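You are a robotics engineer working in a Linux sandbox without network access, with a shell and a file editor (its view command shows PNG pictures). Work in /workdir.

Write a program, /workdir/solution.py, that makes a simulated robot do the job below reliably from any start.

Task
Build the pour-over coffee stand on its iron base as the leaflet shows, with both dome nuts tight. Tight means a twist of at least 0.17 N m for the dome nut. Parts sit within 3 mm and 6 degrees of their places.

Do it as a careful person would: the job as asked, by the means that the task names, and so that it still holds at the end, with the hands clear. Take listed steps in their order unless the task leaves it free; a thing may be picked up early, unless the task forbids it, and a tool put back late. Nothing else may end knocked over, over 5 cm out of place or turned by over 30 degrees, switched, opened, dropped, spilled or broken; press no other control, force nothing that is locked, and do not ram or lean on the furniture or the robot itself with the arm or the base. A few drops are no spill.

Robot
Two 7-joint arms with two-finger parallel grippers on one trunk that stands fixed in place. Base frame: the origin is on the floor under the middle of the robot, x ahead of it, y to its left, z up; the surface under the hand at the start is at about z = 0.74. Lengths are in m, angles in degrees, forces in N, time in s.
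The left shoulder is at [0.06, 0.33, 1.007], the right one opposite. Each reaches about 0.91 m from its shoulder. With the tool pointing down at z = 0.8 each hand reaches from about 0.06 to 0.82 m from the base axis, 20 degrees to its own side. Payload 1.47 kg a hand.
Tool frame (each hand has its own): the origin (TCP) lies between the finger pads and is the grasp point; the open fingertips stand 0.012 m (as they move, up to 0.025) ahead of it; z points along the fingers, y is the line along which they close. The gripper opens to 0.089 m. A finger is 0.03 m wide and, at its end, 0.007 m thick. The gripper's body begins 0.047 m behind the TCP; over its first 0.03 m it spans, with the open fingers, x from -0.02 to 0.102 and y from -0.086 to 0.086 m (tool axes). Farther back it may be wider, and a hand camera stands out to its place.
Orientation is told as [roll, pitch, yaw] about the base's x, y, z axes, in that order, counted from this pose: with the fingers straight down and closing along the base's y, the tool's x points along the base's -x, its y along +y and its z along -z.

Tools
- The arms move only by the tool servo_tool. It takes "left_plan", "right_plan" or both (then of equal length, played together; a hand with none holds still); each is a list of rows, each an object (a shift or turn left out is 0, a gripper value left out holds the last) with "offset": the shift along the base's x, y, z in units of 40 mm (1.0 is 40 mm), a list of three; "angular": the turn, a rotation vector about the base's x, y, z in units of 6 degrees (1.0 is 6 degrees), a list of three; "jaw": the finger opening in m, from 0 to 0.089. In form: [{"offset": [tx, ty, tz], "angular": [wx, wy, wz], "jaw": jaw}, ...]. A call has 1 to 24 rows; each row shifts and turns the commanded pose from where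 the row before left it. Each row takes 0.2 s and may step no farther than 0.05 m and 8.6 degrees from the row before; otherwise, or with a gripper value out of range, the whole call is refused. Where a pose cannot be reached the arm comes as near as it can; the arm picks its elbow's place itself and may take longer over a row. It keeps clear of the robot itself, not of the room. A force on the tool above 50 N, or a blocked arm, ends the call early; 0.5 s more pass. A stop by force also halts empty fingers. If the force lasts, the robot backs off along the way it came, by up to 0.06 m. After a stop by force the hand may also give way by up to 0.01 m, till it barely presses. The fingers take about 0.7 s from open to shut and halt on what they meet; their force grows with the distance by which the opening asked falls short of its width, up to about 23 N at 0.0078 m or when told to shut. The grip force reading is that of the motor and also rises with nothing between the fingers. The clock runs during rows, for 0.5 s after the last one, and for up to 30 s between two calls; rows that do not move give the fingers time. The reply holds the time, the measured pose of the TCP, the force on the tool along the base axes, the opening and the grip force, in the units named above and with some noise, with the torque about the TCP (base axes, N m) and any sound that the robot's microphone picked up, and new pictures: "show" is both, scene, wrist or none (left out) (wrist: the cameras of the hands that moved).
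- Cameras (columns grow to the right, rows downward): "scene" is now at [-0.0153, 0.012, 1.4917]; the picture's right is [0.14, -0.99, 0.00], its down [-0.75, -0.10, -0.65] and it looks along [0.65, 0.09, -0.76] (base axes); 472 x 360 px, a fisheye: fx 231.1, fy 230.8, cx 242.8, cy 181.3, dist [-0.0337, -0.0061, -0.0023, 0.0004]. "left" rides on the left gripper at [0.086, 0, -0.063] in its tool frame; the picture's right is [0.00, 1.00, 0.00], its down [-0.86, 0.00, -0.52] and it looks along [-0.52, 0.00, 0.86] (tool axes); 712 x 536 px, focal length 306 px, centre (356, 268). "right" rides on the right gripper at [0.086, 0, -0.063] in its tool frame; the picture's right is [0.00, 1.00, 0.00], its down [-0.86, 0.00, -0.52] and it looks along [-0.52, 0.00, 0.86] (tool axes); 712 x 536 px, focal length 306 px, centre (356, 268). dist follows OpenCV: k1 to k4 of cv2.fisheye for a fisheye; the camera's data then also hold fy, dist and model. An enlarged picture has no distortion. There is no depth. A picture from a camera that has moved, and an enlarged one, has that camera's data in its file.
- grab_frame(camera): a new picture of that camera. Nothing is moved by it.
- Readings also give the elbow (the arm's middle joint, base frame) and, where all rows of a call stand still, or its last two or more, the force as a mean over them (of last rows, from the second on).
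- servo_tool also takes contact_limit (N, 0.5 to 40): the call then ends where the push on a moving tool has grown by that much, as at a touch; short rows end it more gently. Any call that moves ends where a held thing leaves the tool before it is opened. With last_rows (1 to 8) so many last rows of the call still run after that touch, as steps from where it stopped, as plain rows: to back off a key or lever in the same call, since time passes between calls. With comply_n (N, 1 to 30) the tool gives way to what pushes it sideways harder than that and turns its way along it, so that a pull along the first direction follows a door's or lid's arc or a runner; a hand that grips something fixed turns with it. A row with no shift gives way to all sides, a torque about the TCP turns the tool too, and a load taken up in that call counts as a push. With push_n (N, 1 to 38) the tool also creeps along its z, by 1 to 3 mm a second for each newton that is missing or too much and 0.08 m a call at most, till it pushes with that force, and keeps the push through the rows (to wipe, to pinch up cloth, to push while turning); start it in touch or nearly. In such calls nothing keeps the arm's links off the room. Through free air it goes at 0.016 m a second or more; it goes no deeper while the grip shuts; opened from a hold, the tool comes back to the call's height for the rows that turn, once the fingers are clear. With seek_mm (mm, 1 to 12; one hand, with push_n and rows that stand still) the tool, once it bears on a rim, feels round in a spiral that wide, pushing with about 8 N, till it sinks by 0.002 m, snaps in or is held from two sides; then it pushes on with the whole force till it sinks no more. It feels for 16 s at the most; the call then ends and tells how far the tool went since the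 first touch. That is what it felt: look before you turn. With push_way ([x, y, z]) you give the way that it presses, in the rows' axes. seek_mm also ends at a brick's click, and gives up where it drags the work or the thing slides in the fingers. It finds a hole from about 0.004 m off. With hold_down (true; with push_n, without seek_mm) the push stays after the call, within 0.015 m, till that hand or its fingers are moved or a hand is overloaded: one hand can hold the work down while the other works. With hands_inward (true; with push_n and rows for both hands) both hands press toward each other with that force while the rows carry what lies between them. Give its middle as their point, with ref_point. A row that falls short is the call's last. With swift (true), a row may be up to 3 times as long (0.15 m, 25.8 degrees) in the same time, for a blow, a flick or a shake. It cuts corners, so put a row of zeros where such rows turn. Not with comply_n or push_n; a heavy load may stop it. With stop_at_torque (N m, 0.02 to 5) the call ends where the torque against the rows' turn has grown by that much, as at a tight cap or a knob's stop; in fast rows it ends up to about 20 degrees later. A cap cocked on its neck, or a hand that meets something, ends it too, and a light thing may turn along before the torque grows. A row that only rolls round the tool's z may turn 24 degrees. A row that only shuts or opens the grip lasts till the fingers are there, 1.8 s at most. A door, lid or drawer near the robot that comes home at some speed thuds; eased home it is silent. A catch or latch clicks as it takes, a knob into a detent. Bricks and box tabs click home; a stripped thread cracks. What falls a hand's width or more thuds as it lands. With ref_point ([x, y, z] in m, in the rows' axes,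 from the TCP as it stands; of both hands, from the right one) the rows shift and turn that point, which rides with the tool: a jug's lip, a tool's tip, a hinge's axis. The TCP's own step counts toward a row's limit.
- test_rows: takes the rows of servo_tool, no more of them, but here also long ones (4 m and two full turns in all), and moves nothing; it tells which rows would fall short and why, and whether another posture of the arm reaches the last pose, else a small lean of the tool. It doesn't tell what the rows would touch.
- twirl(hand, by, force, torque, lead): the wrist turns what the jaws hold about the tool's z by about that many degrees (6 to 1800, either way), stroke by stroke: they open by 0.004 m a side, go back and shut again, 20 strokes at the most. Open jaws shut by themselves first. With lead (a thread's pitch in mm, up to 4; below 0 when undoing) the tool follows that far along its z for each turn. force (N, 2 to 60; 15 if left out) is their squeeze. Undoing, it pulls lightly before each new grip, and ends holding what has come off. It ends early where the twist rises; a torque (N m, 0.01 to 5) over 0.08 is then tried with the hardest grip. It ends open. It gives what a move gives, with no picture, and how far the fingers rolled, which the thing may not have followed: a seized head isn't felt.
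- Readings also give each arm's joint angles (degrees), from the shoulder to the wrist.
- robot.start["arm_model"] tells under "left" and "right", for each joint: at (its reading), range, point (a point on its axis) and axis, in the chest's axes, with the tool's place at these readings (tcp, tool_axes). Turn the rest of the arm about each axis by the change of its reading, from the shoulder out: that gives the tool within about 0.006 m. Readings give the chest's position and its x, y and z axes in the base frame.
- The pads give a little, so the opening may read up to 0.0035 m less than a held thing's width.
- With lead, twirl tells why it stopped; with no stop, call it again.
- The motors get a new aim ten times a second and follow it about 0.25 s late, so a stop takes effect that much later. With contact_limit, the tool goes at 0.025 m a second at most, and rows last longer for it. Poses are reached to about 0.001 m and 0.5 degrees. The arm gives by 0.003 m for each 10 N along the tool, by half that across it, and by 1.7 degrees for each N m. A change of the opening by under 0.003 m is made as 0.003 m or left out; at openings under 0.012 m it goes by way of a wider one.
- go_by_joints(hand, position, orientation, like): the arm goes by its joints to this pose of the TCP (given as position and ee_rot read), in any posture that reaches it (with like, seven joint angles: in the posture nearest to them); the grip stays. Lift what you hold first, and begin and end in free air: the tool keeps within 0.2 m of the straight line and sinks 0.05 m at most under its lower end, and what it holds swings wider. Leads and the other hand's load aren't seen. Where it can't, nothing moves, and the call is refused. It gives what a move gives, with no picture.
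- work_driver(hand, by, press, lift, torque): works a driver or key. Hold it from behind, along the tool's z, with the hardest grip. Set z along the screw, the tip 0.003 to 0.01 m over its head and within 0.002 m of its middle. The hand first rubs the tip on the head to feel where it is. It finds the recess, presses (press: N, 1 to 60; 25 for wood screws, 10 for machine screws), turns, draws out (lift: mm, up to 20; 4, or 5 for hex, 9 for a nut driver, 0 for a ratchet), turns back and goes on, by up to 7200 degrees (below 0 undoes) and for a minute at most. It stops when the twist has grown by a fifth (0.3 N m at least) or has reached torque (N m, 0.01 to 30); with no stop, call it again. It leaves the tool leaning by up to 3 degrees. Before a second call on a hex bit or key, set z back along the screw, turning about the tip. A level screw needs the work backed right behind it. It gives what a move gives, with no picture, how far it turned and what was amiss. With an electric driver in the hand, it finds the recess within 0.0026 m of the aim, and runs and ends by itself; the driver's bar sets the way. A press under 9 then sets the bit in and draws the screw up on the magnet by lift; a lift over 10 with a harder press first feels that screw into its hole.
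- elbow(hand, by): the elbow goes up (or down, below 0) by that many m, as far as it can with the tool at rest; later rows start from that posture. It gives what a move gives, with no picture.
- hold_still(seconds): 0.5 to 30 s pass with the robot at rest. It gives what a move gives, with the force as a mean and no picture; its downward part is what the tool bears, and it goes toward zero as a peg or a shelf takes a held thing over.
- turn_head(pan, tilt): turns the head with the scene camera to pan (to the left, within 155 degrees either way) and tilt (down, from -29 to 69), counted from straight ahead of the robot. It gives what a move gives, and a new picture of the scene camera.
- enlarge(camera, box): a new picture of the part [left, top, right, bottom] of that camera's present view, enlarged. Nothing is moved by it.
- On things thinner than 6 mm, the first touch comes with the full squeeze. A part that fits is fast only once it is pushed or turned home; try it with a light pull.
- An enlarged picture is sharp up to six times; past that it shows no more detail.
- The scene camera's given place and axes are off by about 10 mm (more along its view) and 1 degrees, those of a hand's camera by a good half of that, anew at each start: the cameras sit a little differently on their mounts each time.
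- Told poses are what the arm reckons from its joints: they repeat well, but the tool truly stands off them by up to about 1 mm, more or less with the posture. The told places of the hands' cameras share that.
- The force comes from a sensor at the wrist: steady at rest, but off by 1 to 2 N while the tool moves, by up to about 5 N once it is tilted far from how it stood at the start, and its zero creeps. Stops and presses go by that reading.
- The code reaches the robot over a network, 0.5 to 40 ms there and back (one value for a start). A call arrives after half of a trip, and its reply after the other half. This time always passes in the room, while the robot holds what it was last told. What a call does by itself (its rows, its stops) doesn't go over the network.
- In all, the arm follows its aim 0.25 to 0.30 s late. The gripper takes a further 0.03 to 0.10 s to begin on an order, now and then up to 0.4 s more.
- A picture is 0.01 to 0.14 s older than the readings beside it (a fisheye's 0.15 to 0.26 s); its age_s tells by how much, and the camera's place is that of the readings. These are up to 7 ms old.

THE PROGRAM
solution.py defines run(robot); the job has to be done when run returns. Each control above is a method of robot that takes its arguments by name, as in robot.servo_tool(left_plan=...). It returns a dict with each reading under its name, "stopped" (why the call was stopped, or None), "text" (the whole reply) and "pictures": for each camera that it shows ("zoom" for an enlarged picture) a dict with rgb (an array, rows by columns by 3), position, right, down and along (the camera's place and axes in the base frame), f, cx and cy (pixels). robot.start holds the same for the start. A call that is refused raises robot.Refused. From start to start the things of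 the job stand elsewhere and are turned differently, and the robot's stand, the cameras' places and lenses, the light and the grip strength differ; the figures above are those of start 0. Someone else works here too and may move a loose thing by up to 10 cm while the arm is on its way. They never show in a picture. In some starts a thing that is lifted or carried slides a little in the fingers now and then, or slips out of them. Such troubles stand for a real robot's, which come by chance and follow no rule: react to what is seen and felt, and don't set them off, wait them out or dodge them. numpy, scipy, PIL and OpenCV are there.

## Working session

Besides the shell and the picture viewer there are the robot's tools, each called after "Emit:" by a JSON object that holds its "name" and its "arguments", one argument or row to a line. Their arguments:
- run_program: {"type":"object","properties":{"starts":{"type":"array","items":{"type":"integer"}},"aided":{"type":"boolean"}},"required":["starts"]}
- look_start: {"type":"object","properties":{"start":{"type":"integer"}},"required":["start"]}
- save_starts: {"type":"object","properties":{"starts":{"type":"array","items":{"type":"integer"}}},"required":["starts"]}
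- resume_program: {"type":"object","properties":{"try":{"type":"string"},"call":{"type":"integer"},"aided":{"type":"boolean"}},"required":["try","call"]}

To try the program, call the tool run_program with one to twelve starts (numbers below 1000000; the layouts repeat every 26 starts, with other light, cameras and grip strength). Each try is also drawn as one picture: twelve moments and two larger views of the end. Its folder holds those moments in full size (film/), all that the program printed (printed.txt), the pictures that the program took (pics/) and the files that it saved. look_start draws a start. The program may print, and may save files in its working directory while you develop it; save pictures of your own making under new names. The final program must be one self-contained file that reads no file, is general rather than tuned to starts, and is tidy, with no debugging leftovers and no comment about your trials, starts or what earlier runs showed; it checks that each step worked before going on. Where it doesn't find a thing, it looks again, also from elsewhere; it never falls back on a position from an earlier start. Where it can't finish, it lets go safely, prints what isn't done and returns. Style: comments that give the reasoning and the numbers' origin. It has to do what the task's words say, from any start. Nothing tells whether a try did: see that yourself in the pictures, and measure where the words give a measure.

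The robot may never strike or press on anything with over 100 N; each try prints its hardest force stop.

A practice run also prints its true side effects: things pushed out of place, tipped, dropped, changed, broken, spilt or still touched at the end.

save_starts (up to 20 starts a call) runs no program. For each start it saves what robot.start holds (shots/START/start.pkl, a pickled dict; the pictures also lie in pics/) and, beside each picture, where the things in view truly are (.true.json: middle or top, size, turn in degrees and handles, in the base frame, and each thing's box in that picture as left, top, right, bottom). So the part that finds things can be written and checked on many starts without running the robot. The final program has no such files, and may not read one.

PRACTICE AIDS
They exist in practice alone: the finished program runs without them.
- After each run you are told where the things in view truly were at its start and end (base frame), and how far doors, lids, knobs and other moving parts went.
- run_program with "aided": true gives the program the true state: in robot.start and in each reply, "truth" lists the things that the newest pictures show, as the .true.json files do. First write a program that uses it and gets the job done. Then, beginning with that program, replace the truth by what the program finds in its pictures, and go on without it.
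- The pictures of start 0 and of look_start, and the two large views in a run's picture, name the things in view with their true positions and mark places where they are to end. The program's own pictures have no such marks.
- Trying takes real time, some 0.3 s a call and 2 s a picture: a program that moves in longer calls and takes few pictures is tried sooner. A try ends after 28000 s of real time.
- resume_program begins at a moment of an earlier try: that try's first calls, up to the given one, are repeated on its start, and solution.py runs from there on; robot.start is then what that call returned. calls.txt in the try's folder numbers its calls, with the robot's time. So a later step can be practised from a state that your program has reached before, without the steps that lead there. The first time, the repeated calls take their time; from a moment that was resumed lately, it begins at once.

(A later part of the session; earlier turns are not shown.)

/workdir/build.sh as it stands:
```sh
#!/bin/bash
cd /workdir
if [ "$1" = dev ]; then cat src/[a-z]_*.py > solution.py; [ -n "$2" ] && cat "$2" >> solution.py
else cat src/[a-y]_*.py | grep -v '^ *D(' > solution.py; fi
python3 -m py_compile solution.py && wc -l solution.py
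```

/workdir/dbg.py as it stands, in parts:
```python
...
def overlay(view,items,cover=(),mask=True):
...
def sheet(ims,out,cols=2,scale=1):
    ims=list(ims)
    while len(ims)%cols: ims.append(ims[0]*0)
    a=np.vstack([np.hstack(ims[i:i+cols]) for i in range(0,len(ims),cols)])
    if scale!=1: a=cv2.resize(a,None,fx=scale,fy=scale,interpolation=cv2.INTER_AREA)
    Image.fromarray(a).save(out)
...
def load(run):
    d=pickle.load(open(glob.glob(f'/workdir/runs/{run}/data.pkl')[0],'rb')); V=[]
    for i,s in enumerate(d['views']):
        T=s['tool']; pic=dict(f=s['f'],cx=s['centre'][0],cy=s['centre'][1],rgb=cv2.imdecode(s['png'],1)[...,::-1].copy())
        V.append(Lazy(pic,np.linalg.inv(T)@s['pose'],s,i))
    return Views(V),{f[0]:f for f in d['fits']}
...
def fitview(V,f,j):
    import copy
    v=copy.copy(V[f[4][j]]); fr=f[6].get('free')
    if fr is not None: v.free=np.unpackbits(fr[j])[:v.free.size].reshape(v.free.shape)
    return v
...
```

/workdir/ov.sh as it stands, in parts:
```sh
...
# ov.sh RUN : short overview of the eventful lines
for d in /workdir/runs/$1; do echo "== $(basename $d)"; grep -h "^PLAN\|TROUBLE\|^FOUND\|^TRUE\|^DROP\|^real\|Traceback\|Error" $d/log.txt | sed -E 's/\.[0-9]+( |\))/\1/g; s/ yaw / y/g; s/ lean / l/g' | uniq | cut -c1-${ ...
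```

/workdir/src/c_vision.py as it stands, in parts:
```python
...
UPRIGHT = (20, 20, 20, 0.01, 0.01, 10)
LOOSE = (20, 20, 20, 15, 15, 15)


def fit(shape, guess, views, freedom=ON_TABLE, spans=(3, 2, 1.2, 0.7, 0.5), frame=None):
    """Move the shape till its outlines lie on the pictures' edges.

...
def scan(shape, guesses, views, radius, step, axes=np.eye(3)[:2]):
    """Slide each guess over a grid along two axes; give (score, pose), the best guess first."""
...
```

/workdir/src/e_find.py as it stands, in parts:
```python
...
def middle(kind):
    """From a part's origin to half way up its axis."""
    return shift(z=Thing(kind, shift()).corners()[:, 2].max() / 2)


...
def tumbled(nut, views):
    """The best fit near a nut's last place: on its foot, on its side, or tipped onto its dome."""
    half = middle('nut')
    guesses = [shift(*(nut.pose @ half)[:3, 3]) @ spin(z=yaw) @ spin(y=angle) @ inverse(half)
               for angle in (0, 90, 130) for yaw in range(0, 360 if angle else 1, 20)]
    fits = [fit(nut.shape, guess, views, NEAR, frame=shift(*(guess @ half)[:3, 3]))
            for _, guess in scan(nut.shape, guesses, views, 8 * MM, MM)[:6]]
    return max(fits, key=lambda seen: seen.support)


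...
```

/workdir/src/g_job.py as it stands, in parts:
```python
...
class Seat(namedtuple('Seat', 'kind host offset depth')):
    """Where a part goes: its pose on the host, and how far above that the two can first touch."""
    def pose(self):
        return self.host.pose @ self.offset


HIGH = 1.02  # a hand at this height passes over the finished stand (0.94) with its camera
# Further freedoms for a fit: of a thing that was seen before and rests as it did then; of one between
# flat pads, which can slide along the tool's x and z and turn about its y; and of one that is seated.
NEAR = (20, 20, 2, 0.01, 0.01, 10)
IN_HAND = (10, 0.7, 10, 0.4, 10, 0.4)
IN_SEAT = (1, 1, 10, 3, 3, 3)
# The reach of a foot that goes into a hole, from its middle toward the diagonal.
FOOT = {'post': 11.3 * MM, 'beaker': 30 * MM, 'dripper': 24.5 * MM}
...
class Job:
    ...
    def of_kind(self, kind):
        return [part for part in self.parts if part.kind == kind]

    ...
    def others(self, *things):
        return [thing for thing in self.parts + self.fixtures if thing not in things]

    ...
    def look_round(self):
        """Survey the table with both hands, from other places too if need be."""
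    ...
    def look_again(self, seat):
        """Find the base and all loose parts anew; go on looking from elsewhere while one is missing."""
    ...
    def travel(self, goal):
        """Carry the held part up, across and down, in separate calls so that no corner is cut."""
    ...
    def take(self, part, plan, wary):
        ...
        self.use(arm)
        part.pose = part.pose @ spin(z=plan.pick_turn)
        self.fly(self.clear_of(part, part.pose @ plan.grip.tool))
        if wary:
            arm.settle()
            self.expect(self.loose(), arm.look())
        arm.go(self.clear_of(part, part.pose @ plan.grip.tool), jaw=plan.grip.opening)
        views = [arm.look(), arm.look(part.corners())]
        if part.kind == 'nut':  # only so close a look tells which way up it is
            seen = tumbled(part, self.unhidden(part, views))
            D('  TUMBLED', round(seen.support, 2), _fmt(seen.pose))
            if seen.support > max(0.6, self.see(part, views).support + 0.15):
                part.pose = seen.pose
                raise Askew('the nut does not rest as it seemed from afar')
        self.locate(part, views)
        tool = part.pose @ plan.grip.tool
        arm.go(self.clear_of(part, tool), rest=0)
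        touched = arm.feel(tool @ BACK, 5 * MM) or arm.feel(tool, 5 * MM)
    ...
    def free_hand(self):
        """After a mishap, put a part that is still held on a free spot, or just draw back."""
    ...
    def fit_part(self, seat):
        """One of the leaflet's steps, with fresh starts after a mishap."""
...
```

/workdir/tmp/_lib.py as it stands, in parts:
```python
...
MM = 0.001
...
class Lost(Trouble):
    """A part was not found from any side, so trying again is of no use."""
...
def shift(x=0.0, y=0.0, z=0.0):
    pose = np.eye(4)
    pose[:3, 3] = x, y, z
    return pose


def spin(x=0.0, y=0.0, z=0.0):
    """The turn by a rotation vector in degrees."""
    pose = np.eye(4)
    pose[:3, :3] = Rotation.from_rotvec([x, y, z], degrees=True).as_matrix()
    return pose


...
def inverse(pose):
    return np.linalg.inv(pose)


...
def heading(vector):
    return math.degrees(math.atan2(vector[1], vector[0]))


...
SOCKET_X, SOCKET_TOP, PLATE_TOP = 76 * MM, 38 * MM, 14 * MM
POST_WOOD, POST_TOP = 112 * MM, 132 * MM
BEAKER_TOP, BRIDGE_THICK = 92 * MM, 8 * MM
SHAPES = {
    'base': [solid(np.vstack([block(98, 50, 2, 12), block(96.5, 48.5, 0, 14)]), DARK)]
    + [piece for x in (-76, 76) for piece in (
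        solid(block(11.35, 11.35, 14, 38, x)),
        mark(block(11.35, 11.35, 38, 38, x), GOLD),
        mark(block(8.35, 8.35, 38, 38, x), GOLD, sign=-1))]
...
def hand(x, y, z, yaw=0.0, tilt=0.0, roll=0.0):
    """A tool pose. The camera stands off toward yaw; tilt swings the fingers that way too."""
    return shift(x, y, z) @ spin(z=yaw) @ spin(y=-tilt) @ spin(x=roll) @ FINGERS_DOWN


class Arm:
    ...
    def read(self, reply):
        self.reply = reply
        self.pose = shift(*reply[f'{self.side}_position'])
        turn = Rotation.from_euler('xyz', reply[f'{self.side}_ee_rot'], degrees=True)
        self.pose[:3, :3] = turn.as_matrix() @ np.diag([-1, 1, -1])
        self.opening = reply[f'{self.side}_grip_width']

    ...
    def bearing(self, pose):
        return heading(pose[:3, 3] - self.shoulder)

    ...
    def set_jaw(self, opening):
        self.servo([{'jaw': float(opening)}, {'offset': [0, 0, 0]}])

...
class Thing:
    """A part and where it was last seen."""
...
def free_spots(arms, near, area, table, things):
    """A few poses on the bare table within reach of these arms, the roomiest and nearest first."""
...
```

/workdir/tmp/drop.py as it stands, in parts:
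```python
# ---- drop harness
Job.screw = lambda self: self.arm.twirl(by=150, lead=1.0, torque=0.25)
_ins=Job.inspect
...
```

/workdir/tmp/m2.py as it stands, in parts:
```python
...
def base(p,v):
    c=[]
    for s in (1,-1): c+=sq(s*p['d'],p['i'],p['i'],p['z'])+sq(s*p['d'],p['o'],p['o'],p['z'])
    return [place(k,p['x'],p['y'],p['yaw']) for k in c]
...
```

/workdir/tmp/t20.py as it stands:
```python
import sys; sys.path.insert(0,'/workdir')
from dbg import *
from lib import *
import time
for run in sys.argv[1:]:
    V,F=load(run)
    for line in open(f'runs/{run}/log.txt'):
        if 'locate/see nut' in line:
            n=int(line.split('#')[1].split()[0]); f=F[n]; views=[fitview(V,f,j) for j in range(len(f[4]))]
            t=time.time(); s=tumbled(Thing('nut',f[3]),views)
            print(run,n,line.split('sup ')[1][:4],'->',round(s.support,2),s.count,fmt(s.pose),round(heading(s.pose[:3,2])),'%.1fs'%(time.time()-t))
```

```bash
cd /workdir && python3 - <<'EOF'
def sub(p,a,b):
    s=open(p).read(); assert s.count(a)==1,(p,a,s.count(a)); open(p,'w').write(s.replace(a,b))
sub('src/e_find.py','''    half = middle('nut')
    guesses = [shift(*(nut.pose @ half)[:3, 3]) @ spin(z=yaw) @ spin(y=angle) @ inverse(half)
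               for angle in (0, 90, 130) for yaw in range(0, 360 if angle else 1, 20)]
    fits = [fit(nut.shape, guess, views, NEAR, frame=shift(*(guess @ half)[:3, 3]))
            for _, guess in scan(nut.shape, guesses, views, 8 * MM, MM)[:6]]
    return max(fits, key=lambda seen: seen.support)
''','''    half, fits = middle('nut'), []
    for angle in (0, 90, 130):
        guesses = [shift(*(nut.pose @ half)[:3, 3]) @ spin(z=yaw) @ spin(y=angle) @ inverse(half)
                   for yaw in range(0, 360 if angle else 1, 20)]
        fits += [fit(nut.shape, guess, views, NEAR, frame=shift(*(guess @ half)[:3, 3]))
                 for _, guess in scan(nut.shape, guesses, views, 8 * MM, MM)[:4]]
    return max(fits, key=lambda seen: seen.support)
''')
sub('src/g_job.py','''# Further freedoms for a fit: of a thing that was seen before and rests as it did then; of one between
# flat pads, which can slide along the tool's x and z and turn about its y; and of one that is seated.
NEAR = (20, 20, 2, 0.01, 0.01, 10)
IN_HAND = (10, 0.7, 10, 0.4, 10, 0.4)
IN_SEAT = (1, 1, 10, 3, 3, 3)
''','')
sub('src/c_vision.py','''LOOSE = (20, 20, 20, 15, 15, 15)
''','''LOOSE = (20, 20, 20, 15, 15, 15)
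NEAR = (20, 20, 2, 0.01, 0.01, 10)     # a thing that was seen before, and rests as it did then
IN_HAND = (10, 0.7, 10, 0.4, 10, 0.4)  # between flat pads, it slides along the tool's x and z and turns about y
IN_SEAT = (1, 1, 10, 3, 3, 3)
''')
EOF
python3 tmp/t20.py 033_start10 033_start5 033_start2 033_start6 | awk '{print $1,$2,$3,$5,$13}' | tr '\n' ';'; cat tmp/exp11.py; cat tmp/exp10.py | head -30; cat tmp/t12.py | head -50
```

```text
033_start10 60 0.86 0.88 0.0;033_start10 67 0.00 0.0 0.0;033_start10 202 0.89 0.94 0.0;033_start10 211 0.93 0.93 0.0;033_start10 346 0.27 0.92 90.0;033_start10 351 0.23 0.9 90.0;033_start10 356 0.25 0.91 90.0;033_start10 361 0.24 0.91 90.0;033_start10 366 0.24 0.91 90.0;033_start10 371 0.23 0.91 90.0;033_start10 376 0.26 0.9 90.0;033_start5 59 0.93 0.95 0.0;033_start5 197 0.81 0.64 90.0;033_start5 204 0.85 0.89 0.0;033_start2 57 0.93 0.92 0.0;033_start2 64 0.68 0.69 0.0;033_start2 73 0.88 0.89 0.0;033_start6 57 0.85 0.86 0.0;033_start6 66 0.96 0.96 0.0;
DROPS=[]; DROP_P=1
def dev(robot):
    job=Job(robot); job.look_round(); f=job.of_kind('filter')[0]; d=job.of_kind('dripper')[0]
    Job.inspect=lambda *a:None
    rng=np.random.default_rng(int(abs(d.pose[1,3])*1e7))
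    home=f.pose[:2,3].copy()
    def lay(part,spots,yaws):
        things=job.others(part); at=holds(job.arms,part.kind,part.pose,job.obstacles(part)); best=[]
        for spot,yaw in itertools.product(spots,yaws):
            pose=spot@spin(z=yaw)@lying(part.kind,90)[0]
            best.append((best_plan(at,holds(job.arms,part.kind,pose,things),Counter()),pose))
        plan,pose=max(best,key=lambda b:b[0].merit); table=job.arm.table
        D('LAY',part.kind,plan.arm.side,round(plan.merit*1e3,1),[g is plan.grip for g in GRIPS[part.kind]].index(True),_fmt(pose))
        if plan.merit<-0.012: raise Trouble('no plan')
        job.take(part,plan,False); job.set_aside(shift(z=job.arm.table-table)@pose,plan)
    for k in range(2):
        seat=Seat('filter',d,shift(z=16.5*MM),50*MM)
        try:
            lay(f,free_spots(job.arms,f.pose,job.area,job.arm.table,job.others(f))[:2],[90,180,270])
            job.look_again(seat)
            lay(f,[shift(min(home[0],0.7),home[1],job.arm.table)],[rng.uniform(-30,30)])
        except Trouble as t: print('lay',t); job.free_hand()
        try: job.look_again(seat); job.fit_part(seat)
        except Trouble as t: print(t); return
        job.stand.remove(f); f.pose=seat.pose(); job.failed.clear(); print('seated',k)
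_ST={'call': 325, 'things': [('base', [[-0.112567136580393, -0.9936441212839074, -1.4350532911094243e-07, 0.6640471658292725], [0.9936441212785325, -0.11256713657930623, -3.3088208692765425e-06, -0.0040729899788176345], [3.2716364211562577e-06, -5.150577173551358e-07, 0.9999999999945152, 0.7384921215206651], [0.0, 0.0, 0.0, 1.0]]), ('dripper', [[0.9994006968422869, -0.010724788303275024, 0.032912399897308965, 0.5769428013321541], [0.011837124497329472, 0.9993588450001328, -0.03379025604568638, -0.19015870807247798], [-0.0325289046047538, 0.03415959361362867, 0.99888687674299, 0.7364004544903897], [0.0, 0.0, 0.0, 1.0]]), ('filter', [[0.9986886370966401, -0.038423265869365716, 0.03383280617960577, 0.5781775511239602], [0.03953607631055493, 0.9986776590733066, -0.03286079636626696, -0.1935078621679351], [-0.032525448559869476, 0.03415532034385453, 0.998887135410296, 0.7555161887570743], [0.0, 0.0, 0.0, 1.0]]), ('bridge', [[0.03896296076092832, -0.9992406555421438, -6.695733122101717e-07, 0.5204417054534302], [0.9992406555343547, 0.03896296075792352, 4.030910907892961e-06, -0.011963241129218972], [-4.0017614993467445e-06, -8.261210989562331e-07, 0.9999999999916512, 0.7525943751408125], [0.0, 0.0, 0.0, 1.0]]), ('post', [[0.9865348402464271, -0.16355124267308618, 2.143555535204856e-07, 0.7730993040483203], [0.16355124267321636, 0.986534840245051, -1.6488133070084884e-06, 0.04876185879357792], [5.8196243549187663e-08, 1.6616698895779827e-06, 0.9999999999986178, 0.7468011199450367], [0.0, 0.0, 0.0, 1.0]]), ('post', [[0.9934358494870493, -0.11439061567033847, 7.116205149613836e-07, 0.7797543713089812], [0.11439061567023856, 0.9934358494872996, 1.797242575770232e-07, -0.010750813781747286], [-7.275080992683816e-07, -9.71418116694551e-08, 0.999999999999731, 0.7468636329633463], [0.0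, 0.0, 0.0, 1.0]]), ('beaker', [[0.9999998898206371, -0.0004693867490220185, 5.898517579456058e-06, 0.3499617431920579], [0.0004693867156804442, 0.9999998898220736, 5.652644696470665e-06, 0.04270663586906167], [-5.901170206087076e-06, -5.649875387871874e-06, 0.9999999999666277, 0.7399884276049254], [0.0, 0.0, 0.0, 1.0]]), ('nut', [[0.9998519976598983, 0.017204149939652667, 6.040707811704635e-07, 0.5483700706131442], [-0.01720414993928992, 0.9998519976599064, -6.006659094935726e-07, 0.1626883822063876], [-6.143153236518331e-07, 5.901844852401473e-07, 0.9999999999996368, 0.7399473659565555], [0.0, 0.0, 0.0, 1.0]]), ('nut', [[0.999886507336751, -0.015065604729283703, -2.3513426970124586e-07, 0.7134665394429798], [0.01506560472915638, 0.9998865073366372, -5.342142807208266e-07, 0.14163551095849158], [2.4315584488080836e-07, 5.306112113537639e-07, 0.9999999999998291, 0.7400346323688636], [0.0, 0.0, 0.0, 1.0]]), ('holder', [[-0.11876085573137324, -0.9929228868074056, 0.0, 0.7764345134950408], [0.9929228868074056, -0.11876085573137324, 0.0, 0.01937391235756498], [0.0, 0.0, 1.0, 0.74], [0.0, 0.0, 0.0, 1.0]]), ('rest', [[0.0405557637343269, -0.9991772765770457, 5.337480611847719e-08, 0.5206863501069292], [0.9991772765764497, 0.04055576373436101, 1.0915135919474628e-06, -0.012316040680476753], [-1.092780234175203e-06, 9.063726067428277e-09, 0.9999999999994027, 0.7397236021501936], [0.0, 0.0, 0.0, 1.0]]), ('leaflet', [[1.0, 0.0, 0.0, 0.8360000000000005], [0.0, 1.0, 0.0, 0.0], [0.0, 0.0, 1.0, 0.74], [0.0, 0.0, 0.0, 1.0]]), ('neighbour', [[2.220446049250313e-16, 1.0, 0.0, 0.6], [-1.0, 2.220446049250313e-16, 0.0, -0.27599999999999986], [0.0, 0.0, 1.0, 0.74], [0.0, 0.0, 0.0, 1.0]]), ('neighbour', [[2.220446049250313e-16, -1.0, 0.0, 0.6], [1.0, 2.220446049250313e-16, 0.0, 0.28500000000000064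], [0.0, 0.0, 1.0, 0.74], [0.0, 0.0, 0.0, 1.0]])], 'np': 9, 'stand': [0], 'area': [0.26, 0.8360000000000005, -0.27599999999999986, 0.28500000000000064], 'arm': 0, 'arms': [{'told_eye': [[0.000540642200543914, -0.8558979527512685, -0.5171444693528091, 0.08621296518048216], [0.9999986455672875, 0.0012666518994374797, -0.0010509312803378657, -0.0003888833783771417], [0.0015545319557128286, -0.5171432007376228, 0.855897478300553, -0.06335040177068318], [0.0, 0.0, 0.0, 1.0]], 'table': 0.7392271531505552, 'eye': [[-0.007974443351888882, -0.8573419975967267, -0.5146854451119456, 0.09204997815855977], [0.9999649897818237, -0.005532084267499082, -0.006278156918568736, -0.0013994138702022446], [0.0025352443401769295, -0.5147174906689216, 0.8573560971589483, -0.06565050410283764], [0.0, 0.0, 0.0, 1.0]], 'aim': [[0.90630778703665, -5.175581015019659e-17, 0.42261826174069944, 0.52], [0.0, -1.0, -1.2246467991473532e-16, 0.14], [0.42261826174069944, 1.1099069304367546e-16, -0.90630778703665, 1.02], [0.0, 0.0, 0.0, 1.0]]}, {'told_eye': [[0.0003419074690512527, -0.8556185442619324, -0.5176067907344089, 0.08360389439286708], [0.9999989194459358, 0.0010325943186548364, -0.0010463536372279925, -0.00020000000000000573], [0.0014297574072776643, -0.5176058736761638, 0.855617972771547, -0.05945417430547972], [0.0, 0.0, 0.0, 1.0]], 'table': 0.7388518726694246, 'eye': [[-0.00044205622878406013, -0.8519004525087195, -0.5237035646257615, 0.08986737338687155], [0.9999943417161131, -0.002123050971563167, 0.002609442532333836, -0.0051761467658064985], [-0.0033348346357805537, -0.5236994478419956, 0.8518965707220221, -0.07672374999795802], [0.0, 0.0, 0.0, 1.0]], 'aim': [[0.7071067811865475, -0.7071067811865476, -8.659560562354934e-17, 0.32], [-0.7071067811865476, -0.7071067811865475, -8.659560562354932e-17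, -0.62], [0.0, 1.2246467991473532e-16, -1.0, 1.05], [0.0, 0.0, 0.0, 1.0]]}]}

def dev(robot):
    job=_restore(robot,_ST); job.arm=arm=job.arms[0]
    for a in job.arms: a.aim=a.pose
    f=job.of_kind('filter')[0]; f.pose=shift(0.3627,-0.0668,0.8038)@spin(x=180)
    Job.holding=lambda self: self.held is not None and self.arm.opening>0.03
    for h,tilt,past in VARIANTS:
        g=makeshifts([sidelong(h,66,tilt,past)],89,64)[0]
        f.pose=shift(*f.pose[:3,3])@spin(x=180)
        merit,turn=best_turn(arm,'filter',g,f.pose,job.others(f))
        try:
            job.take(f,Plan(merit,arm,g,turn,0),False)
            r=arm.reply; a=(round(arm.opening*1e3,1),r['left_ft_force'],r['left_grip_force'])
            arm.rise(0.02,step=0.005); arm.settle(); b=round(arm.opening*1e3,1)
            arm.look(); job.measure_grip([arm.look()]); gone=f.pose[2,3]
            arm.feel(shift(z=-0.025)@arm.aim,1.5*MM,3); job.release()
            print(h,tilt,past,'merit %.1f'%(merit*1e3),'closed',a,'lifted',b,round(gone*1e3,1))
        except Trouble as t:
            print(h,tilt,past,'merit %.1f'%(merit*1e3),t, arm.reply['left_ft_force']); job.held=None; arm.set_jaw(OPEN); arm.follow([arm.aim@BACK@BACK],0.01)
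        job.fly(hand(f.pose[0,3],f.pose[1,3],HIGH,-45)); arm.set_jaw(OPEN)
        f.pose=shift(*f.pose[:2,3],0.8038)@spin(x=180)
        seen=job.see(f,[arm.look()],slack=0.03); f.pose=seen.pose; print('   now',_fmt(f.pose),round(seen.support,2))
VARIANTS=[(21,132,21),(21,132,26),(21,115,14),(21,115,7),(21,122,17),(21,150,25),(28,180,16),(12,132,21)]
# which constraint binds for dropped parts
import sys; sys.path.insert(0,'/workdir/tmp'); import t9
from t9 import *
import re
def cases(kinds):
    out=[]
    for r in (1,4,5,6,8,11):
        for s,pose in pickle.load(open(f'tmp/found{r}.pkl','rb')):
            if pose is not None and s['kind'] in kinds: out.append((r,s['kind'],L.shift(z=0.74-s['arms'][s['arm']]['table'])@pose))
    for f in sorted(glob.glob('runs/02[0-9]_start*/data.pkl')):
        r=int(re.search(r'start(\d+)',f).group(1))%26
        if r>12: continue
        log=open(f.replace('data.pkl','log.txt')).read().split('\n'); F={x[0]:x for x in pickle.load(open(f,'rb'))['fits']}
        seen=[]
        for i,l in enumerate(log):
            if l.startswith('FOUND') and l.split()[1] in kinds and float(l.split(' was')[0].split()[-1])>0.45:
                p=np.array([float(x) for x in re.search(r'\((.*?)\)',l).group(1).split()])/1e3
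                T=min((x[7] for x in F.values()),key=lambda T:np.linalg.norm(T[:3,3]-p))
                if all(np.linalg.norm(p-q)>0.02 for q in seen): out.append((r,l.split()[1],T)); seen.append(p)
    return out
def setup(r,kind,pose):
    job=mk(r); t9.out=[]; res=[]
    def fit_part(seat):
        parts=[p for p in job.loose() if p.kind==seat.kind]
        if seat.kind==kind and len(parts)==1:
            parts[0].pose=pose; res.extend([parts[0],seat]); raise StopIteration
        parts[0].pose=seat.pose(); job.stand.append(parts[0]); return parts[0]
    job.fit_part=fit_part
    try: job.build()
    except StopIteration: pass
    return job,*res
if __name__=='__main__':
  for r,kind,pose in cases(sys.argv[1:]):
    job,part,seat=setup(r,kind,pose); things=job.obstacles(part); t=time.time()
    H=L.holds(job.arms,kind,pose,things); t=time.time()-t
    (arm,rank),(g,m,turn)=max(H.items(),key=lambda kv:kv[1][1]); tool=pose@L.spin(z=turn)@g.tool; P=L.hand_points(g.opening,g.width)
    gaps={th.kind:round(L.clearance([tool,tool@L.BACK,L.LIFT@tool],P,[th])*1e3) for th in things}
    gaps={k:v for k,v in sorted(((th.kind,round(L.clearance([tool,tool@L.BACK,L.LIFT@tool],P,[th])*1e3)) for th in things),key=lambda kv:-kv[1]) if v<8}
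    rel=L.inverse(job.stand[0].pose)@pose@L.middle(kind)
    print(r,kind,'mid',np.round(rel[:3,3]*1e3),'lean %.0f'%L.lean(pose),'| %.1f'%(m*1e3),arm.side,rank,'wrist %.0f'%L.wrap(L.heading(tool[:3,0])-arm.bearing(tool)),'reach %.0f'%(arm.spare_reach(tool)*1e3),'tl %.0f'%L.lean(tool@L.FINGERS_DOWN),gaps,'%.1fs'%t)
```

```bash
cd /workdir && python3 - <<'EOF'
def sub(p,a,b):
    s=open(p).read(); assert s.count(a)==1,(p,a,s.count(a)); open(p,'w').write(s.replace(a,b))
sub('src/g_job.py','''        if part.kind == 'nut':  # only so close a look tells which way up it is
''','''        # Only so close a look tells which way up a nut is. One that is high up sits on its stud.
        if part.kind == 'nut' and part.pose[2, 3] < arm.table + POST_WOOD:
''')
EOF
sed -i 's/^Job.screw = lambda self: /Job.screw = lambda self,seat: /' tmp/drop.py
cat > tmp/exp14.py <<'EOF'

DROPS=[]; DROP_P=1
def dev(robot):
    job=Job(robot); job.look_round(); nuts=job.of_kind('nut'); base=job.stand[0]
    job.stand.append(nuts[1]); nut=nuts[0]
    rng=np.random.default_rng(int(abs(base.pose[1,3])*1e7))
    bridge=Thing('bridge',base.pose@shift(z=PLATE_TOP+POST_WOOD))
    seat=Seat('nut',bridge,shift(SOCKET_X,0,BRIDGE_THICK),12*MM); n=[0]
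    def put(self,seat,plan):
        arm=self.arm; n[0]+=1; print('holding upright',n[0]); D('HOLDING',n[0])
        if n[0]>N: self.free_hand(); raise SystemExit
        spots=free_spots([arm],shift(rng.uniform(.45,.75),rng.uniform(-.2,.2)),self.area,arm.table,self.others(nut)); spot=spots[0]
        goal=hand(max(spot[0,3],0.45),spot[1,3],arm.table+rng.uniform(0.05,0.07),arm.bearing(spot)+rng.uniform(-50,50),rng.uniform(50,62))
        self.travel(goal); nut.pose=shift(*(arm.pose@self.in_hand)[:2,3],arm.table); self.held=None; arm.set_jaw(0.04); self.failed.clear()
        raise Lost('dropped on purpose')
    Job.put=put
    try:
        for k in range(N+1):
            if k: job.look_again(seat)
            try: job.fit_part(seat)
            except Trouble as t:
                if n[0]<=k: print('FAILED',t); break
    except SystemExit: pass
N=4
EOF
cat tmp/drop.py tmp/exp14.py > tmp/x.py; ./build.sh dev tmp/x.py
```

```text
1757 solution.py
```

Emit:
{"name": "run_program", "arguments": {
  "starts": [1,3,4],
  "aided": true
}}

```text
start 1: the program ran to its end; ended at 523 s after 326 calls; force stops 0; side effects: none; picture: runs/034_start1/film.png
truly, at the start (base frame, m): iron stand base middle [0.655, 0.019, 0.759], turned -92.0 degrees; walnut post middle [0.763, 0.113, 0.814], turned -83.0 degrees; walnut post middle [0.771, 0.053, 0.814], turned -83.0 degrees; glass beaker middle [0.381, 0.058, 0.786], turned 95.0 degrees; brass bridge middle [0.5, 0.012, 0.758], turned -94.0 degrees; teal dripper middle [0.518, -0.166, 0.773], turned 23.0 degrees; mesh filter middle [0.699, -0.179, 0.772], turned -160.0 degrees; dome nut middle [0.613, 0.211, 0.75], turned 82.0 degrees; dome nut middle [0.494, 0.133, 0.75], turned -4.0 degrees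; crank grip middle [0.565, -0.288, 0.758], turned -90.0 degrees; bridge rest middle [0.5, 0.012, 0.747], turned -94.0 degrees; crank nut middle [0.645, -0.278, 0.749], turned -90.0 degrees; mill crank middle [0.565, -0.391, 0.751], turned -90.0 degrees; crank spacer middle [0.645, -0.335, 0.744], turned -90.0 degrees; grind setting ring middle [0.645, -0.4, 0.75], turned -90.0 degrees; spoked bearing ring middle [0.725, -0.298, 0.75], turned -90.0 degrees
truly, at the end (base frame, m): iron stand base middle [0.655, 0.019, 0.759], turned -92.0 degrees; walnut post middle [0.763, 0.113, 0.814], turned -83.0 degrees; walnut post middle [0.771, 0.053, 0.814], turned -83.0 degrees; glass beaker middle [0.381, 0.058, 0.786], turned 95.0 degrees; brass bridge middle [0.5, 0.012, 0.758], turned -94.0 degrees; teal dripper middle [0.518, -0.166, 0.773], turned 23.0 degrees; mesh filter middle [0.699, -0.179, 0.772], turned -160.0 degrees; dome nut middle [0.619, 0.211, 0.751], turned -28.0 degrees; dome nut middle [0.494, 0.133, 0.75], turned -4.0 degrees; post holder middle [0.767, 0.083, 0.756], turned -83.0 degrees; bridge rest middle [0.5, 0.012, 0.747], turned -94.0 degrees; red tape gun middle [0.569, 0.454, 0.769], turned 10.0 degrees; leaflet middle [0.924, 0.035, 0.873], turned -90.0 degrees; ring burr middle [0.56, -0.628, 0.75], turned -90.0 degrees; grounds drawer middle [0.597, -0.725, 0.762], turned -90.0 degrees
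truly, parts that move: brown carton back bottom flap turns from 90 (shut) to 0 (open) degrees: 0 at the start, 0 to 0 on the way, 0 at the end; brown carton right bottom flap turns from 90 (shut) to 0 (open) degrees: -0 at the start, -0 to -0 on the way, -0 at the end; brown carton back wall turns from 90 (shut) to 0 (open) degrees: 178 at the start, 178 to 178 on the way, 178 at the end; brown carton right wall turns from 90 (shut) to 0 (open) degrees: 2 at the start, 2 to 2 on the way, 2 at the end; brown carton front bottom flap turns from 90 (shut) to 0 (open) degrees: 0 at the start, 0 to 0 on the way, 0 at the end; brown carton left bottom flap turns from 90 (shut) to 0 (open) degrees: 0 at the start, 0 to 0 on the way, 0 at the end; brown carton right top flap turns from 90 (shut) to 0 (open) degrees: -0 at the start, -0 to -0 on the way, -0 at the end
holding upright 1
Fitting the nut: dropped on purpose.
holding upright 2
Fitting the nut: dropped on purpose.
holding upright 3
Fitting the nut: dropped on purpose.
holding upright 4
Fitting the nut: dropped on purpose.
holding upright 5

start 3: the program ran to its end; ended at 1654 s after 1125 calls; force stops 1, the hardest at 59 N; side effects: none; picture: runs/034_start3/film.png
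truly, at the start (base frame, m): iron stand base middle [0.665, 0.0, 0.759], turned -90.0 degrees; walnut post middle [0.776, 0.13, 0.814], turned -89.0 degrees; walnut post middle [0.777, 0.07, 0.814], turned -89.0 degrees; glass beaker middle [0.578, 0.195, 0.786], turned 95.0 degrees; brass bridge middle [0.515, -0.002, 0.758], turned -57.0 degrees; teal dripper middle [0.45, -0.16, 0.773], turned 178.0 degrees; mesh filter middle [0.688, -0.184, 0.772], turned -16.0 degrees; dome nut middle [0.456, 0.178, 0.75], turned 22.0 degrees; dome nut middle [0.692, 0.15, 0.75], turned 24.0 degrees; bridge rest middle [0.515, -0.002, 0.747], turned -57.0 degrees; crank grip middle [0.565, -0.288, 0.758], turned -90.0 degrees; crank nut middle [0.645, -0.278, 0.749], turned -90.0 degrees; mill crank middle [0.565, -0.391, 0.751], turned -90.0 degrees; crank spacer middle [0.645, -0.335, 0.744], turned -90.0 degrees; red tape gun middle [0.569, 0.454, 0.769], turned 10.0 degrees; grind setting ring middle [0.645, -0.4, 0.75], turned -90.0 degrees
truly, at the end (base frame, m): iron stand base middle [0.665, 0.0, 0.759], turned -90.0 degrees; walnut post middle [0.776, 0.13, 0.814], turned -89.0 degrees; walnut post middle [0.777, 0.07, 0.814], turned -89.0 degrees; glass beaker middle [0.554, 0.195, 0.786], turned 93.0 degrees; brass bridge middle [0.515, -0.002, 0.758], turned -57.0 degrees; teal dripper middle [0.45, -0.16, 0.773], turned 178.0 degrees; mesh filter middle [0.688, -0.184, 0.772], turned -16.0 degrees; dome nut middle [0.456, 0.178, 0.75], turned 22.0 degrees; dome nut middle [0.578, 0.248, 0.751], turned 179.0 degrees; bridge rest middle [0.515, -0.002, 0.747], turned -57.0 degrees; post holder middle [0.777, 0.1, 0.756], turned -89.0 degrees; ring burr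 middle [0.56, -0.628, 0.75], turned -90.0 degrees; red tape gun middle [0.569, 0.454, 0.769], turned 10.0 degrees; grounds drawer middle [0.597, -0.725, 0.762], turned -90.0 degrees
truly, parts that move: brown carton back bottom flap turns from 90 (shut) to 0 (open) degrees: 0 at the start, 0 to 0 on the way, 0 at the end; brown carton right bottom flap turns from 90 (shut) to 0 (open) degrees: -0 at the start, -0 to -0 on the way, -0 at the end; brown carton back wall turns from 90 (shut) to 0 (open) degrees: 178 at the start, 178 to 178 on the way, 178 at the end; brown carton right wall turns from 90 (shut) to 0 (open) degrees: 2 at the start, 2 to 2 on the way, 2 at the end; brown carton front bottom flap turns from 90 (shut) to 0 (open) degrees: 0 at the start, 0 to 0 on the way, 0 at the end; brown carton left bottom flap turns from 90 (shut) to 0 (open) degrees: 0 at the start, 0 to 0 on the way, 0 at the end; brown carton back top flap turns from 90 (shut) to 0 (open) degrees: 0 at the start, 0 to 0 on the way, 0 at the end; brown carton right top flap turns from 90 (shut) to 0 (open) degrees: -0 at the start, -0 to -0 on the way, -0 at the end
holding upright 1
Fitting the nut: the left arm was stopped in row 3 (left hand): the force on the tool passed its limit at 59 N (the readings are from after the stop); the commanded pose is now the measured one.
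holding upright 2
Fitting the nut: dropped on purpose.
Fitting the nut: a part slipped out of the left hand.
holding upright 3
Fitting the nut: dropped on purpose.
holding upright 4
Fitting the nut: dropped on purpose.
Fitting the nut: no hand can get at the nut and its place.
Fitting the nut: no hand can get at the nut and its place.
Fitting the nut: no hand can get at the nut and its place.
Fitting the nut: no hand can get at the nut and its place.
Fitting the nut: no hand can get at the nut and its place.
Fitting the nut: no hand can get at the nut and its place.
Fitting the nut: no hand can get at the nut and its place.
Fitting the nut: no hand can get at the nut and its place.
Fitting the nut: no hand can get at the nut and its place.
Fitting the nut: no hand can get at the nut and its place.
Fitting the nut: no hand can get at the nut and its place.
Fitting the nut: no hand can get at the nut and its place.
Fitting the nut: no hand can get at the nut and its place.
Fitting the nut: no hand can get at the nut and its place.
Fitting the nut: no hand can get at the nut and its place.
Fitting the nut: no hand can get at the nut and its place.
Fitting the nut: no hand can get at the nut and its place.
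Fitting the nut: no hand can get at the nut and its place.
Fitting the nut: no hand can get at the nut and its place.
Fitting the nut: no hand can get at the nut and its place.
FAILED the nut could not be fitted

start 4: the program ran to its end; ended at 764 s after 461 calls; force stops 0; side effects: none; picture: runs/034_start4/film.png
truly, at the start (base frame, m): iron stand base middle [0.651, 0.101, 0.759], turned -90.0 degrees; walnut post middle [0.76, 0.152, 0.814], turned -82.0 degrees; walnut post middle [0.769, 0.092, 0.814], turned -82.0 degrees; glass beaker middle [0.724, 0.27, 0.786], turned -31.0 degrees; brass bridge middle [0.527, 0.071, 0.758], turned -97.0 degrees; teal dripper middle [0.487, -0.107, 0.773], turned -38.0 degrees; mesh filter middle [0.727, -0.075, 0.772], turned 67.0 degrees; dome nut middle [0.572, 0.278, 0.75], turned -107.0 degrees; dome nut middle [0.531, 0.197, 0.75], turned 9.0 degrees; crank grip middle [0.565, -0.238, 0.758], turned -90.0 degrees; bridge rest middle [0.527, 0.071, 0.747], turned -97.0 degrees; crank nut middle [0.645, -0.228, 0.749], turned -90.0 degrees; mill crank middle [0.565, -0.341, 0.751], turned -90.0 degrees; crank spacer middle [0.645, -0.285, 0.744], turned -90.0 degrees; grind setting ring middle [0.645, -0.35, 0.75], turned -90.0 degrees; spoked bearing ring middle [0.725, -0.248, 0.75], turned -90.0 degrees
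truly, at the end (base frame, m): iron stand base middle [0.651, 0.101, 0.759], turned -90.0 degrees; walnut post middle [0.76, 0.152, 0.814], turned -82.0 degrees; walnut post middle [0.769, 0.092, 0.814], turned -82.0 degrees; glass beaker middle [0.724, 0.27, 0.786], turned -31.0 degrees; brass bridge middle [0.527, 0.071, 0.758], turned -97.0 degrees; teal dripper middle [0.487, -0.107, 0.773], turned -38.0 degrees; mesh filter middle [0.727, -0.075, 0.772], turned 67.0 degrees; dome nut middle [0.432, 0.202, 0.75], turned 80.0 degrees; dome nut middle [0.531, 0.197, 0.75], turned 9.0 degrees; bridge rest middle [0.527, 0.071, 0.747], turned -97.0 degrees; post holder middle [0.764, 0.122, 0.756], turned -82.0 degrees; red tape gun middle [0.569, 0.504, 0.769], turned 10.0 degrees; ring burr middle [0.56, -0.578, 0.75], turned -90.0 degrees; grounds drawer middle [0.597, -0.675, 0.762], turned -90.0 degrees
truly, parts that move: brown carton back bottom flap turns from 90 (shut) to 0 (open) degrees: 0 at the start, 0 to 0 on the way, 0 at the end; brown carton back wall turns from 90 (shut) to 0 (open) degrees: 178 at the start, 178 to 178 on the way, 178 at the end; brown carton front bottom flap turns from 90 (shut) to 0 (open) degrees: 0 at the start, 0 to 0 on the way, 0 at the end; brown carton left bottom flap turns from 90 (shut) to 0 (open) degrees: 0 at the start, 0 to 0 on the way, 0 at the end; brown carton right wall turns from 90 (shut) to 0 (open) degrees: 2 at the start, 2 to 2 on the way, 2 at the end; brown carton back top flap turns from 90 (shut) to 0 (open) degrees: 0 at the start, 0 to 0 on the way, 0 at the end; brown carton right top flap turns from 90 (shut) to 0 (open) degrees: -0 at the start, -0 to -0 on the way, -0 at the end
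Fitting the nut: the nut is not where it was.
holding upright 1
Fitting the nut: a part slipped out of the left hand.
holding upright 2
Fitting the nut: a part slipped out of the left hand.
holding upright 3
Fitting the nut: dropped on purpose.
holding upright 4
Fitting the nut: dropped on purpose.
Fitting the nut: the nut does not rest as it seemed from afar.
Fitting the nut: a part slipped out of the right hand.
Fitting the nut: the nut does not rest as it seemed from afar.
holding upright 5
```

```bash
cd /workdir && rm -rf runs/034*/pics; for s in 1 3 4; do echo == $s; grep -h "^PLAN\|TROUBLE\|^FOUND\|^TRUE\|^HOLD\|TUMBLED" runs/034_start$s/log.txt | sed -E 's/\.[0-9]( |\))/\1/g; s/ yaw / y/g; s/ lean / l/g' | uniq | cut -c1-130 | head -44; done; grep -B8 "59 N" runs/034_start3/log.txt | head -12 | cut -c1-220
```

```text
== 1
PLAN nut left 12 grip 0 345 255 (613 210 740) y0 l0 
  TUMBLED 0.91 (612 210 740) y0 l0.0
HOLDING 1
TROUBLE dropped on purpose
FOUND post (771 51 748) y8 l0 0.52 was (770 52 746) y15 l0.0
FOUND nut (593 224 750) y30 l88 0.87 was (651 208 738) y0 l0.0
TRUE [([0.603, 0.221, 0.752], [0.735, 0.769]), ([0.494, 0.133, 0.75], [0.74, 0.761])]
PLAN nut left 7 grip 3 0 345 (593 224 750) y30 l88 relay (510 212 738) y0 l0.0
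  TUMBLED 0.87 (604 219 751) y35 l90.0
PLAN nut left 12 grip 0 345 255 (510 212 739) y0 l0 
  TUMBLED 0.91 (507 213 740) y-0 l0.0
HOLDING 2
TROUBLE dropped on purpose
FOUND post (771 51 747) y8 l0 0.54 was (771 51 748) y8 l0.0
FOUND nut (538 231 750) y-69 l87 0.83 was (590 199 738) y0 l0.0
TRUE [([0.547, 0.226, 0.752], [0.735, 0.769]), ([0.494, 0.133, 0.75], [0.74, 0.761])]
PLAN nut left 9 grip 3 0 345 (538 231 750) y-69 l87 relay (510 212 738) y0 l0.0
  TUMBLED 0 (538 231 751) y-48 l90.0
PLAN nut left 12 grip 0 345 255 (509 212 739) y0 l0 
  TUMBLED 0.88 (505 213 739) y0 l0.0
HOLDING 3
TROUBLE dropped on purpose
FOUND post (771 50 748) y8 l0 0.53 was (771 51 747) y8 l0.0
FOUND nut (443 238 746) y1 l0 0 was (461 214 738) y0 l0.0
TRUE [([0.444, 0.239, 0.75], [0.74, 0.761]), ([0.494, 0.133, 0.75], [0.74, 0.761])]
PLAN nut left 12 grip 0 345 255 (443 238 746) y1 l0 
  TUMBLED 0 (443 238 747) y2 l0.0
HOLDING 4
TROUBLE dropped on purpose
FOUND post (771 51 748) y8 l0 0.54 was (771 50 748) y8 l0.0
TRUE [([0.61, 0.202, 0.751], [0.733, 0.769]), ([0.494, 0.133, 0.75], [0.74, 0.761])]
PLAN nut left 12 grip 0 345 255 (607 201 740) y-0 l0 
  TUMBLED 0.67 (599 200 750) y20 l90.0
HOLDING 5
== 3
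PLAN nut left 12 grip 0 15 240 (691 149 740) y-0 l0 
  TUMBLED 0.91 (691 149 741) y1 l0.0
HOLDING 1
TROUBLE the left arm was stopped in row 3 (left hand): the force on the tool passed its limit at 59 N (the readings are from after
FOUND beaker (555 197 739) y2 l0 0.84 was (577 194 739) y0 l0.0
TRUE [([0.456, 0.178, 0.75], [0.74, 0.761]), ([0.691, 0.252, 0.75], [0.74, 0.761])]
PLAN nut left 12 grip 0 0 240 (690 251 739) y-0 l0 
  TUMBLED 0.88 (689 251 739) y0 l0.0
HOLDING 2
TROUBLE dropped on purpose
FOUND nut (691 265 752) y-172 l92 0.81 was (748 239 739) y0 l0.0
TRUE [([0.456, 0.178, 0.75], [0.74, 0.761]), ([0.701, 0.261, 0.752], [0.735, 0.769])]
PLAN nut left 11 grip 4 0 0 (691 265 752) y-172 l92 relay (399 112 751) y0 l90.0
  TUMBLED 0.95 (691 265 751) y-31 l90.0
TROUBLE a part slipped out of the left hand
TRUE [([0.456, 0.178, 0.75], [0.74, 0.761]), ([0.699, 0.261, 0.752], [0.736, 0.767])]
PLAN nut left 11 grip 4 0 0 (689 266 752) y-171 l92 relay (399 112 751) y0 l90.0
  TUMBLED 0 (689 266 751) y-56 l90.0
PLAN nut left 9 grip 3 0 315 (399 111 751) y0 l90 relay (410 -28 739) y0 l0.0
  TUMBLED 0.86 (399 107 752) y14 l90.0
PLAN nut left 12 grip 0 315 240 (409 -28 739) y0 l0 
  TUMBLED 0.88 (406 -26 739) y-0 l0.0
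HOLDING 3
TROUBLE dropped on purpose
FOUND nut (636 277 751) y-26 l88 0.86 was (686 238 739) y0 l0.0
TRUE [([0.456, 0.178, 0.75], [0.74, 0.761]), ([0.645, 0.271, 0.752], [0.736, 0.767])]
PLAN nut left 11 grip 4 0 0 (636 277 751) y-26 l88 relay (399 112 751) y0 l90.0
  TUMBLED 0.95 (636 276 751) y-34 l90.0
PLAN nut left 9 grip 3 0 315 (399 112 751) y0 l90 relay (410 -28 739) y0 l0.0
  TUMBLED 0.89 (399 111 751) y17 l90.0
PLAN nut left 12 grip 0 315 240 (409 -27 739) y0 l0 
  TUMBLED 0 (407 -26 739) y0 l0.0
HOLDING 4
TROUBLE dropped on purpose
FOUND nut (575 254 750) y-69 l79 0.72 was (694 252 739) y0 l0.0
TRUE [([0.456, 0.178, 0.75], [0.74, 0.761]), ([0.578, 0.248, 0.751], [0.732, 0.77])]
PLAN nut left -26 grip 3 345 315 (575 254 750) y-69 l79 relay (410 -28 739) y0 l0.0
TROUBLE no hand can get at the nut and its place
TRUE [([0.456, 0.178, 0.75], [0.74, 0.761]), ([0.578, 0.248, 0.751], [0.732, 0.77])]
PLAN nut left -27 grip 3 345 315 (575 254 749) y-67 l79 relay (410 -28 739) y0 l0.0
TROUBLE no hand can get at the nut and its place
TRUE [([0.456, 0.178, 0.75], [0.74, 0.761]), ([0.578, 0.248, 0.751], [0.732, 0.77])]
PLAN nut left -27 grip 3 345 315 (574 254 749) y-65 l79 relay (410 -28 739) y0 l0.0
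TROUBLE no hand can get at the nut and its place
== 4
PLAN nut left 13 grip 0 15 255 (572 277 740) y-0 l0 
  TUMBLED 0 (564 280 740) y0 l0.0
TROUBLE the nut is not where it was
FOUND nut (622 326 740) y12 l0 0.76 was (572 277 739) y14 l0.0
TRUE [([0.623, 0.327, 0.75], [0.74, 0.761]), ([0.531, 0.197, 0.75], [0.74, 0.761])]
PLAN nut left 12 grip 0 15 255 (622 326 740) y12 l0 
  TUMBLED 0.79 (623 327 740) y0 l0.0
HOLDING 1
TROUBLE a part slipped out of the left hand
TRUE [([0.625, 0.323, 0.75], [0.74, 0.761]), ([0.531, 0.197, 0.75], [0.74, 0.761])]
PLAN nut left 13 grip 0 345 255 (624 322 739) y26 l0 
  TUMBLED 0.88 (624 323 740) y0 l0.0
HOLDING 2
TROUBLE a part slipped out of the left hand
TRUE [([0.624, 0.325, 0.75], [0.74, 0.761]), ([0.531, 0.197, 0.75], [0.74, 0.761])]
PLAN nut left 13 grip 0 0 255 (623 325 739) y10 l0 
  TUMBLED 0 (623 325 740) y-0 l0.0
HOLDING 3
TROUBLE dropped on purpose
FOUND nut (565 290 756) y-159 l116 0.87 was (612 313 738) y0 l0.0
TRUE [([0.574, 0.295, 0.751], [0.731, 0.771]), ([0.531, 0.197, 0.75], [0.74, 0.761])]
PLAN nut left 11 grip 6 30 0 (565 290 756) y-159 l116 relay (410 133 750) y-90 l90.0
  TUMBLED 0 (567 291 758) y-155 l130.0
PLAN nut left 9 grip 3 0 315 (410 132 751) y-90 l90 relay (410 23 739) y0 l0.0
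  TUMBLED 0.87 (412 135 751) y-77 l90.0
PLAN nut left 13 grip 0 315 255 (411 22 739) y0 l0 
  TUMBLED 0.86 (411 22 739) y-1 l0.0
HOLDING 4
TROUBLE dropped on purpose
FOUND nut (422 198 753) y108 l85 0.82 was (472 201 738) y0 l0.0
TRUE [([0.422, 0.206, 0.752], [0.736, 0.767]), ([0.531, 0.197, 0.75], [0.74, 0.761])]
PLAN nut left 11 grip 5 180 180 (422 198 753) y108 l85 relay (410 72 750) y90 l90.0
  TUMBLED 0.91 (412 206 753) y164 l90.0
TROUBLE the nut does not rest as it seemed from afar
PLAN nut right 11 grip 4 0 0 (412 206 753) y164 l90 relay (410 32 751) y90 l90.0
  TUMBLED 0.95 (411 207 751) y-24 l90.0
TROUBLE a part slipped out of the right hand
FOUND nut (440 154 747) y178 l0 0 was (411 207 752) y176 l90.0
TRUE [([0.439, 0.158, 0.751], [0.732, 0.77]), ([0.531, 0.197, 0.75], [0.74, 0.761])]
PLAN nut left 13 grip 0 150 255 (440 154 747) y178 l0 
  TUMBLED 0.82 (444 149 759) y-59 l130.0
TROUBLE the nut does not rest as it seemed from afar
PLAN nut right 11 grip 6 0 0 (444 149 759) y-59 l130 relay (410 72 751) y90 l90.0
  TUMBLED 0.81 (440 152 759) y-69 l130.0
  fit#21 take/see nut v[17] sup 0.98 n 42 moved [-0.1  0.1 -0.3] (691.5 149.8 740.7) yaw 16.6 lean 0.0
56 t70 L _sv<set_jaw  [691.1, 149.8, 767.9] F [0.0, 0.7, 0.2] T [-0.07, 0.01, 0.01] jaw 24.3/28 q [16, 49, 0, 76, 0, 53, 31]  
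HOLDING 1
TODO []
57 t72 L _sv<travel  [691.3, 149.7, 800.4] F [0.4, 0.7, -0.2] T [-0.1, 0.07, 0.01] jaw 24.3/28 q [16, 47, 0, 75, 0, 57, 31]  
58 t74 L _sv<travel  [691.6, 149.6, 841.7] F [0.8, 0.3, -0.4] T [-0.04, 0.1, 0.0] jaw 24.3/28 q [16, 44, -1, 73, 0, 62, 32]  
59 t76 L _sv<travel  [689.5, 252.2, 842.0] F [0.4, 0.3, -0.8] T [-0.01, 0.02, 0.01] jaw 23.6/28 q [61, 44, -54, 112, -41, 14, 102]  
60 t78 L _sv<travel  [692.9, 251.1, 816.9] F [1.0, 1.4, 20.5] T [-1.11, 1.84, -0.07] jaw 23.6/28 q [57, 46, -50, 111, -39, 12, 101]  
61 t79 L _sv<travel  [697.9, 257.3, 812.9] F [0.5, 0.5, 0.9] T [-0.1, 0.14, 0.03] jaw 23.6/27 q [56, 47, -50, 110, -38, 13, 101] STOP stopped in row 3 (left hand): the force on the tool passed its limit at 59 N (the read
TROUBLE the left arm was stopped in row 3 (left hand): the force on the tool passed its limit at 59 N (the readings are from after the stop); the commanded pose is now the measured one
62 t82 L _sv<travel  [697.3, 256.3, 844.7] F [0.4, 0.5, -0.3] T [-0.08, 0.07, -0.03] jaw 23.6/28 q [56, 42, -50, 110, -39, 15, 98]  ['stops so far: 1, the hardest at 59 N']
63 t85 L _sv<travel  [689.2, 251.7, 845.2] F [0.9, 0.5, -0.1] T [-0.07, 0.12, 0.01] jaw 23.6/28 q [2, 38, 5, 82, -3, 58, 9]  ['stops so far: 1, the hardest at 59 N']
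```

```bash
cd /workdir && grep -A2 "TUMBLED 0.67" runs/034_start1/log.txt | cut -c1-160; cat > tmp/t21.py <<'EOF'
import sys; sys.path.insert(0,'/workdir')
from dbg import *
from lib import *
ims=[]
for run,pat in (('034_start1','TUMBLED 0.67'),('034_start4','TUMBLED 0.82'),('034_start4','TUMBLED 0.81'),('034_start4','(567')):
    V,F=load(run); L_=open(f'runs/{run}/log.txt').read().split('\n')
    i=next(i for i,l in enumerate(L_) if pat in l and 'TUMBLED' in l); n=int(L_[i+1].split('#')[1].split()[0]); f=F[n]; views=[fitview(V,f,j) for j in range(len(f[4]))]
    half=middle('nut'); res=[]
    for angle in (0,90,100,110,120,130,140,150,165,180):
        gs=[shift(*(f[3]@half)[:3,3])@spin(z=y)@spin(y=angle)@inverse(half) for y in range(0,360 if angle%180 else 1,10)]
        fs=[fit(SHAPES['nut'],g,views,NEAR,frame=shift(*(g@half)[:3,3])) for _,g in scan(SHAPES['nut'],gs,views,8*MM,MM)[:10]]
        b=max(fs,key=lambda s:s.support); res.append((angle,round(b.support,2),round(heading(b.pose[:3,2])),b))
    print(run,[r[:3] for r in res]); ims.append(overlay(views[1],[('nut',max(res,key=lambda r:r[1])[3].pose)]))
sheet(ims,'tmp/a.png',4,0.5)
EOF
python3 tmp/t21.py
```

```text
  TUMBLED 0.67 (599.5 200.3 750.4) yaw 20.8 lean 90.0
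  fit#878 take/see nut v[89, 90] sup 0.58 n 219 moved [-1.2  0.3 -0.8] (603.9 203.3 740.3) yaw -14.8 lean 0.0
  fit#879 locate/see nut v[89, 90] sup 0.58 n 219 moved [-1.2  0.3 -0.8] (603.9 203.3 740.3) yaw -14.8 lean 0.0
034_start1 [(0, 0.56, -64), (90, 0.66, -77), (100, 0.83, 14), (110, 0.85, 12), (120, 0.71, 14), (130, 0.66, -125), (140, 0.77, 31), (150, 0.97, 35), (165, 0.56, 73), (180, 0.46, -92)]
034_start4 [(0, 0.51, 64), (90, 0.56, -59), (100, 0.57, -170), (110, 0.61, 106), (120, 0.78, 107), (130, 0.83, 120), (140, 0.8, 131), (150, 0.68, 145), (165, 0.45, -61), (180, 0.38, 106)]
034_start4 [(0, 0.46, 56), (90, 0.53, -4), (100, 0.56, 116), (110, 0.63, 112), (120, 0.89, 112), (130, 0.81, 110), (140, 0.9, 110), (150, 0.65, 112), (165, 0.5, 120), (180, 0.47, -150)]
034_start4 [(0, 0.47, -152), (90, 0.6, 11), (100, 0.61, 18), (110, 0.91, 17), (120, 0.76, 21), (130, 0.71, 25), (140, 0.61, 37), (150, 0.54, 80), (165, 0.44, -70), (180, 0.39, -144)]
```

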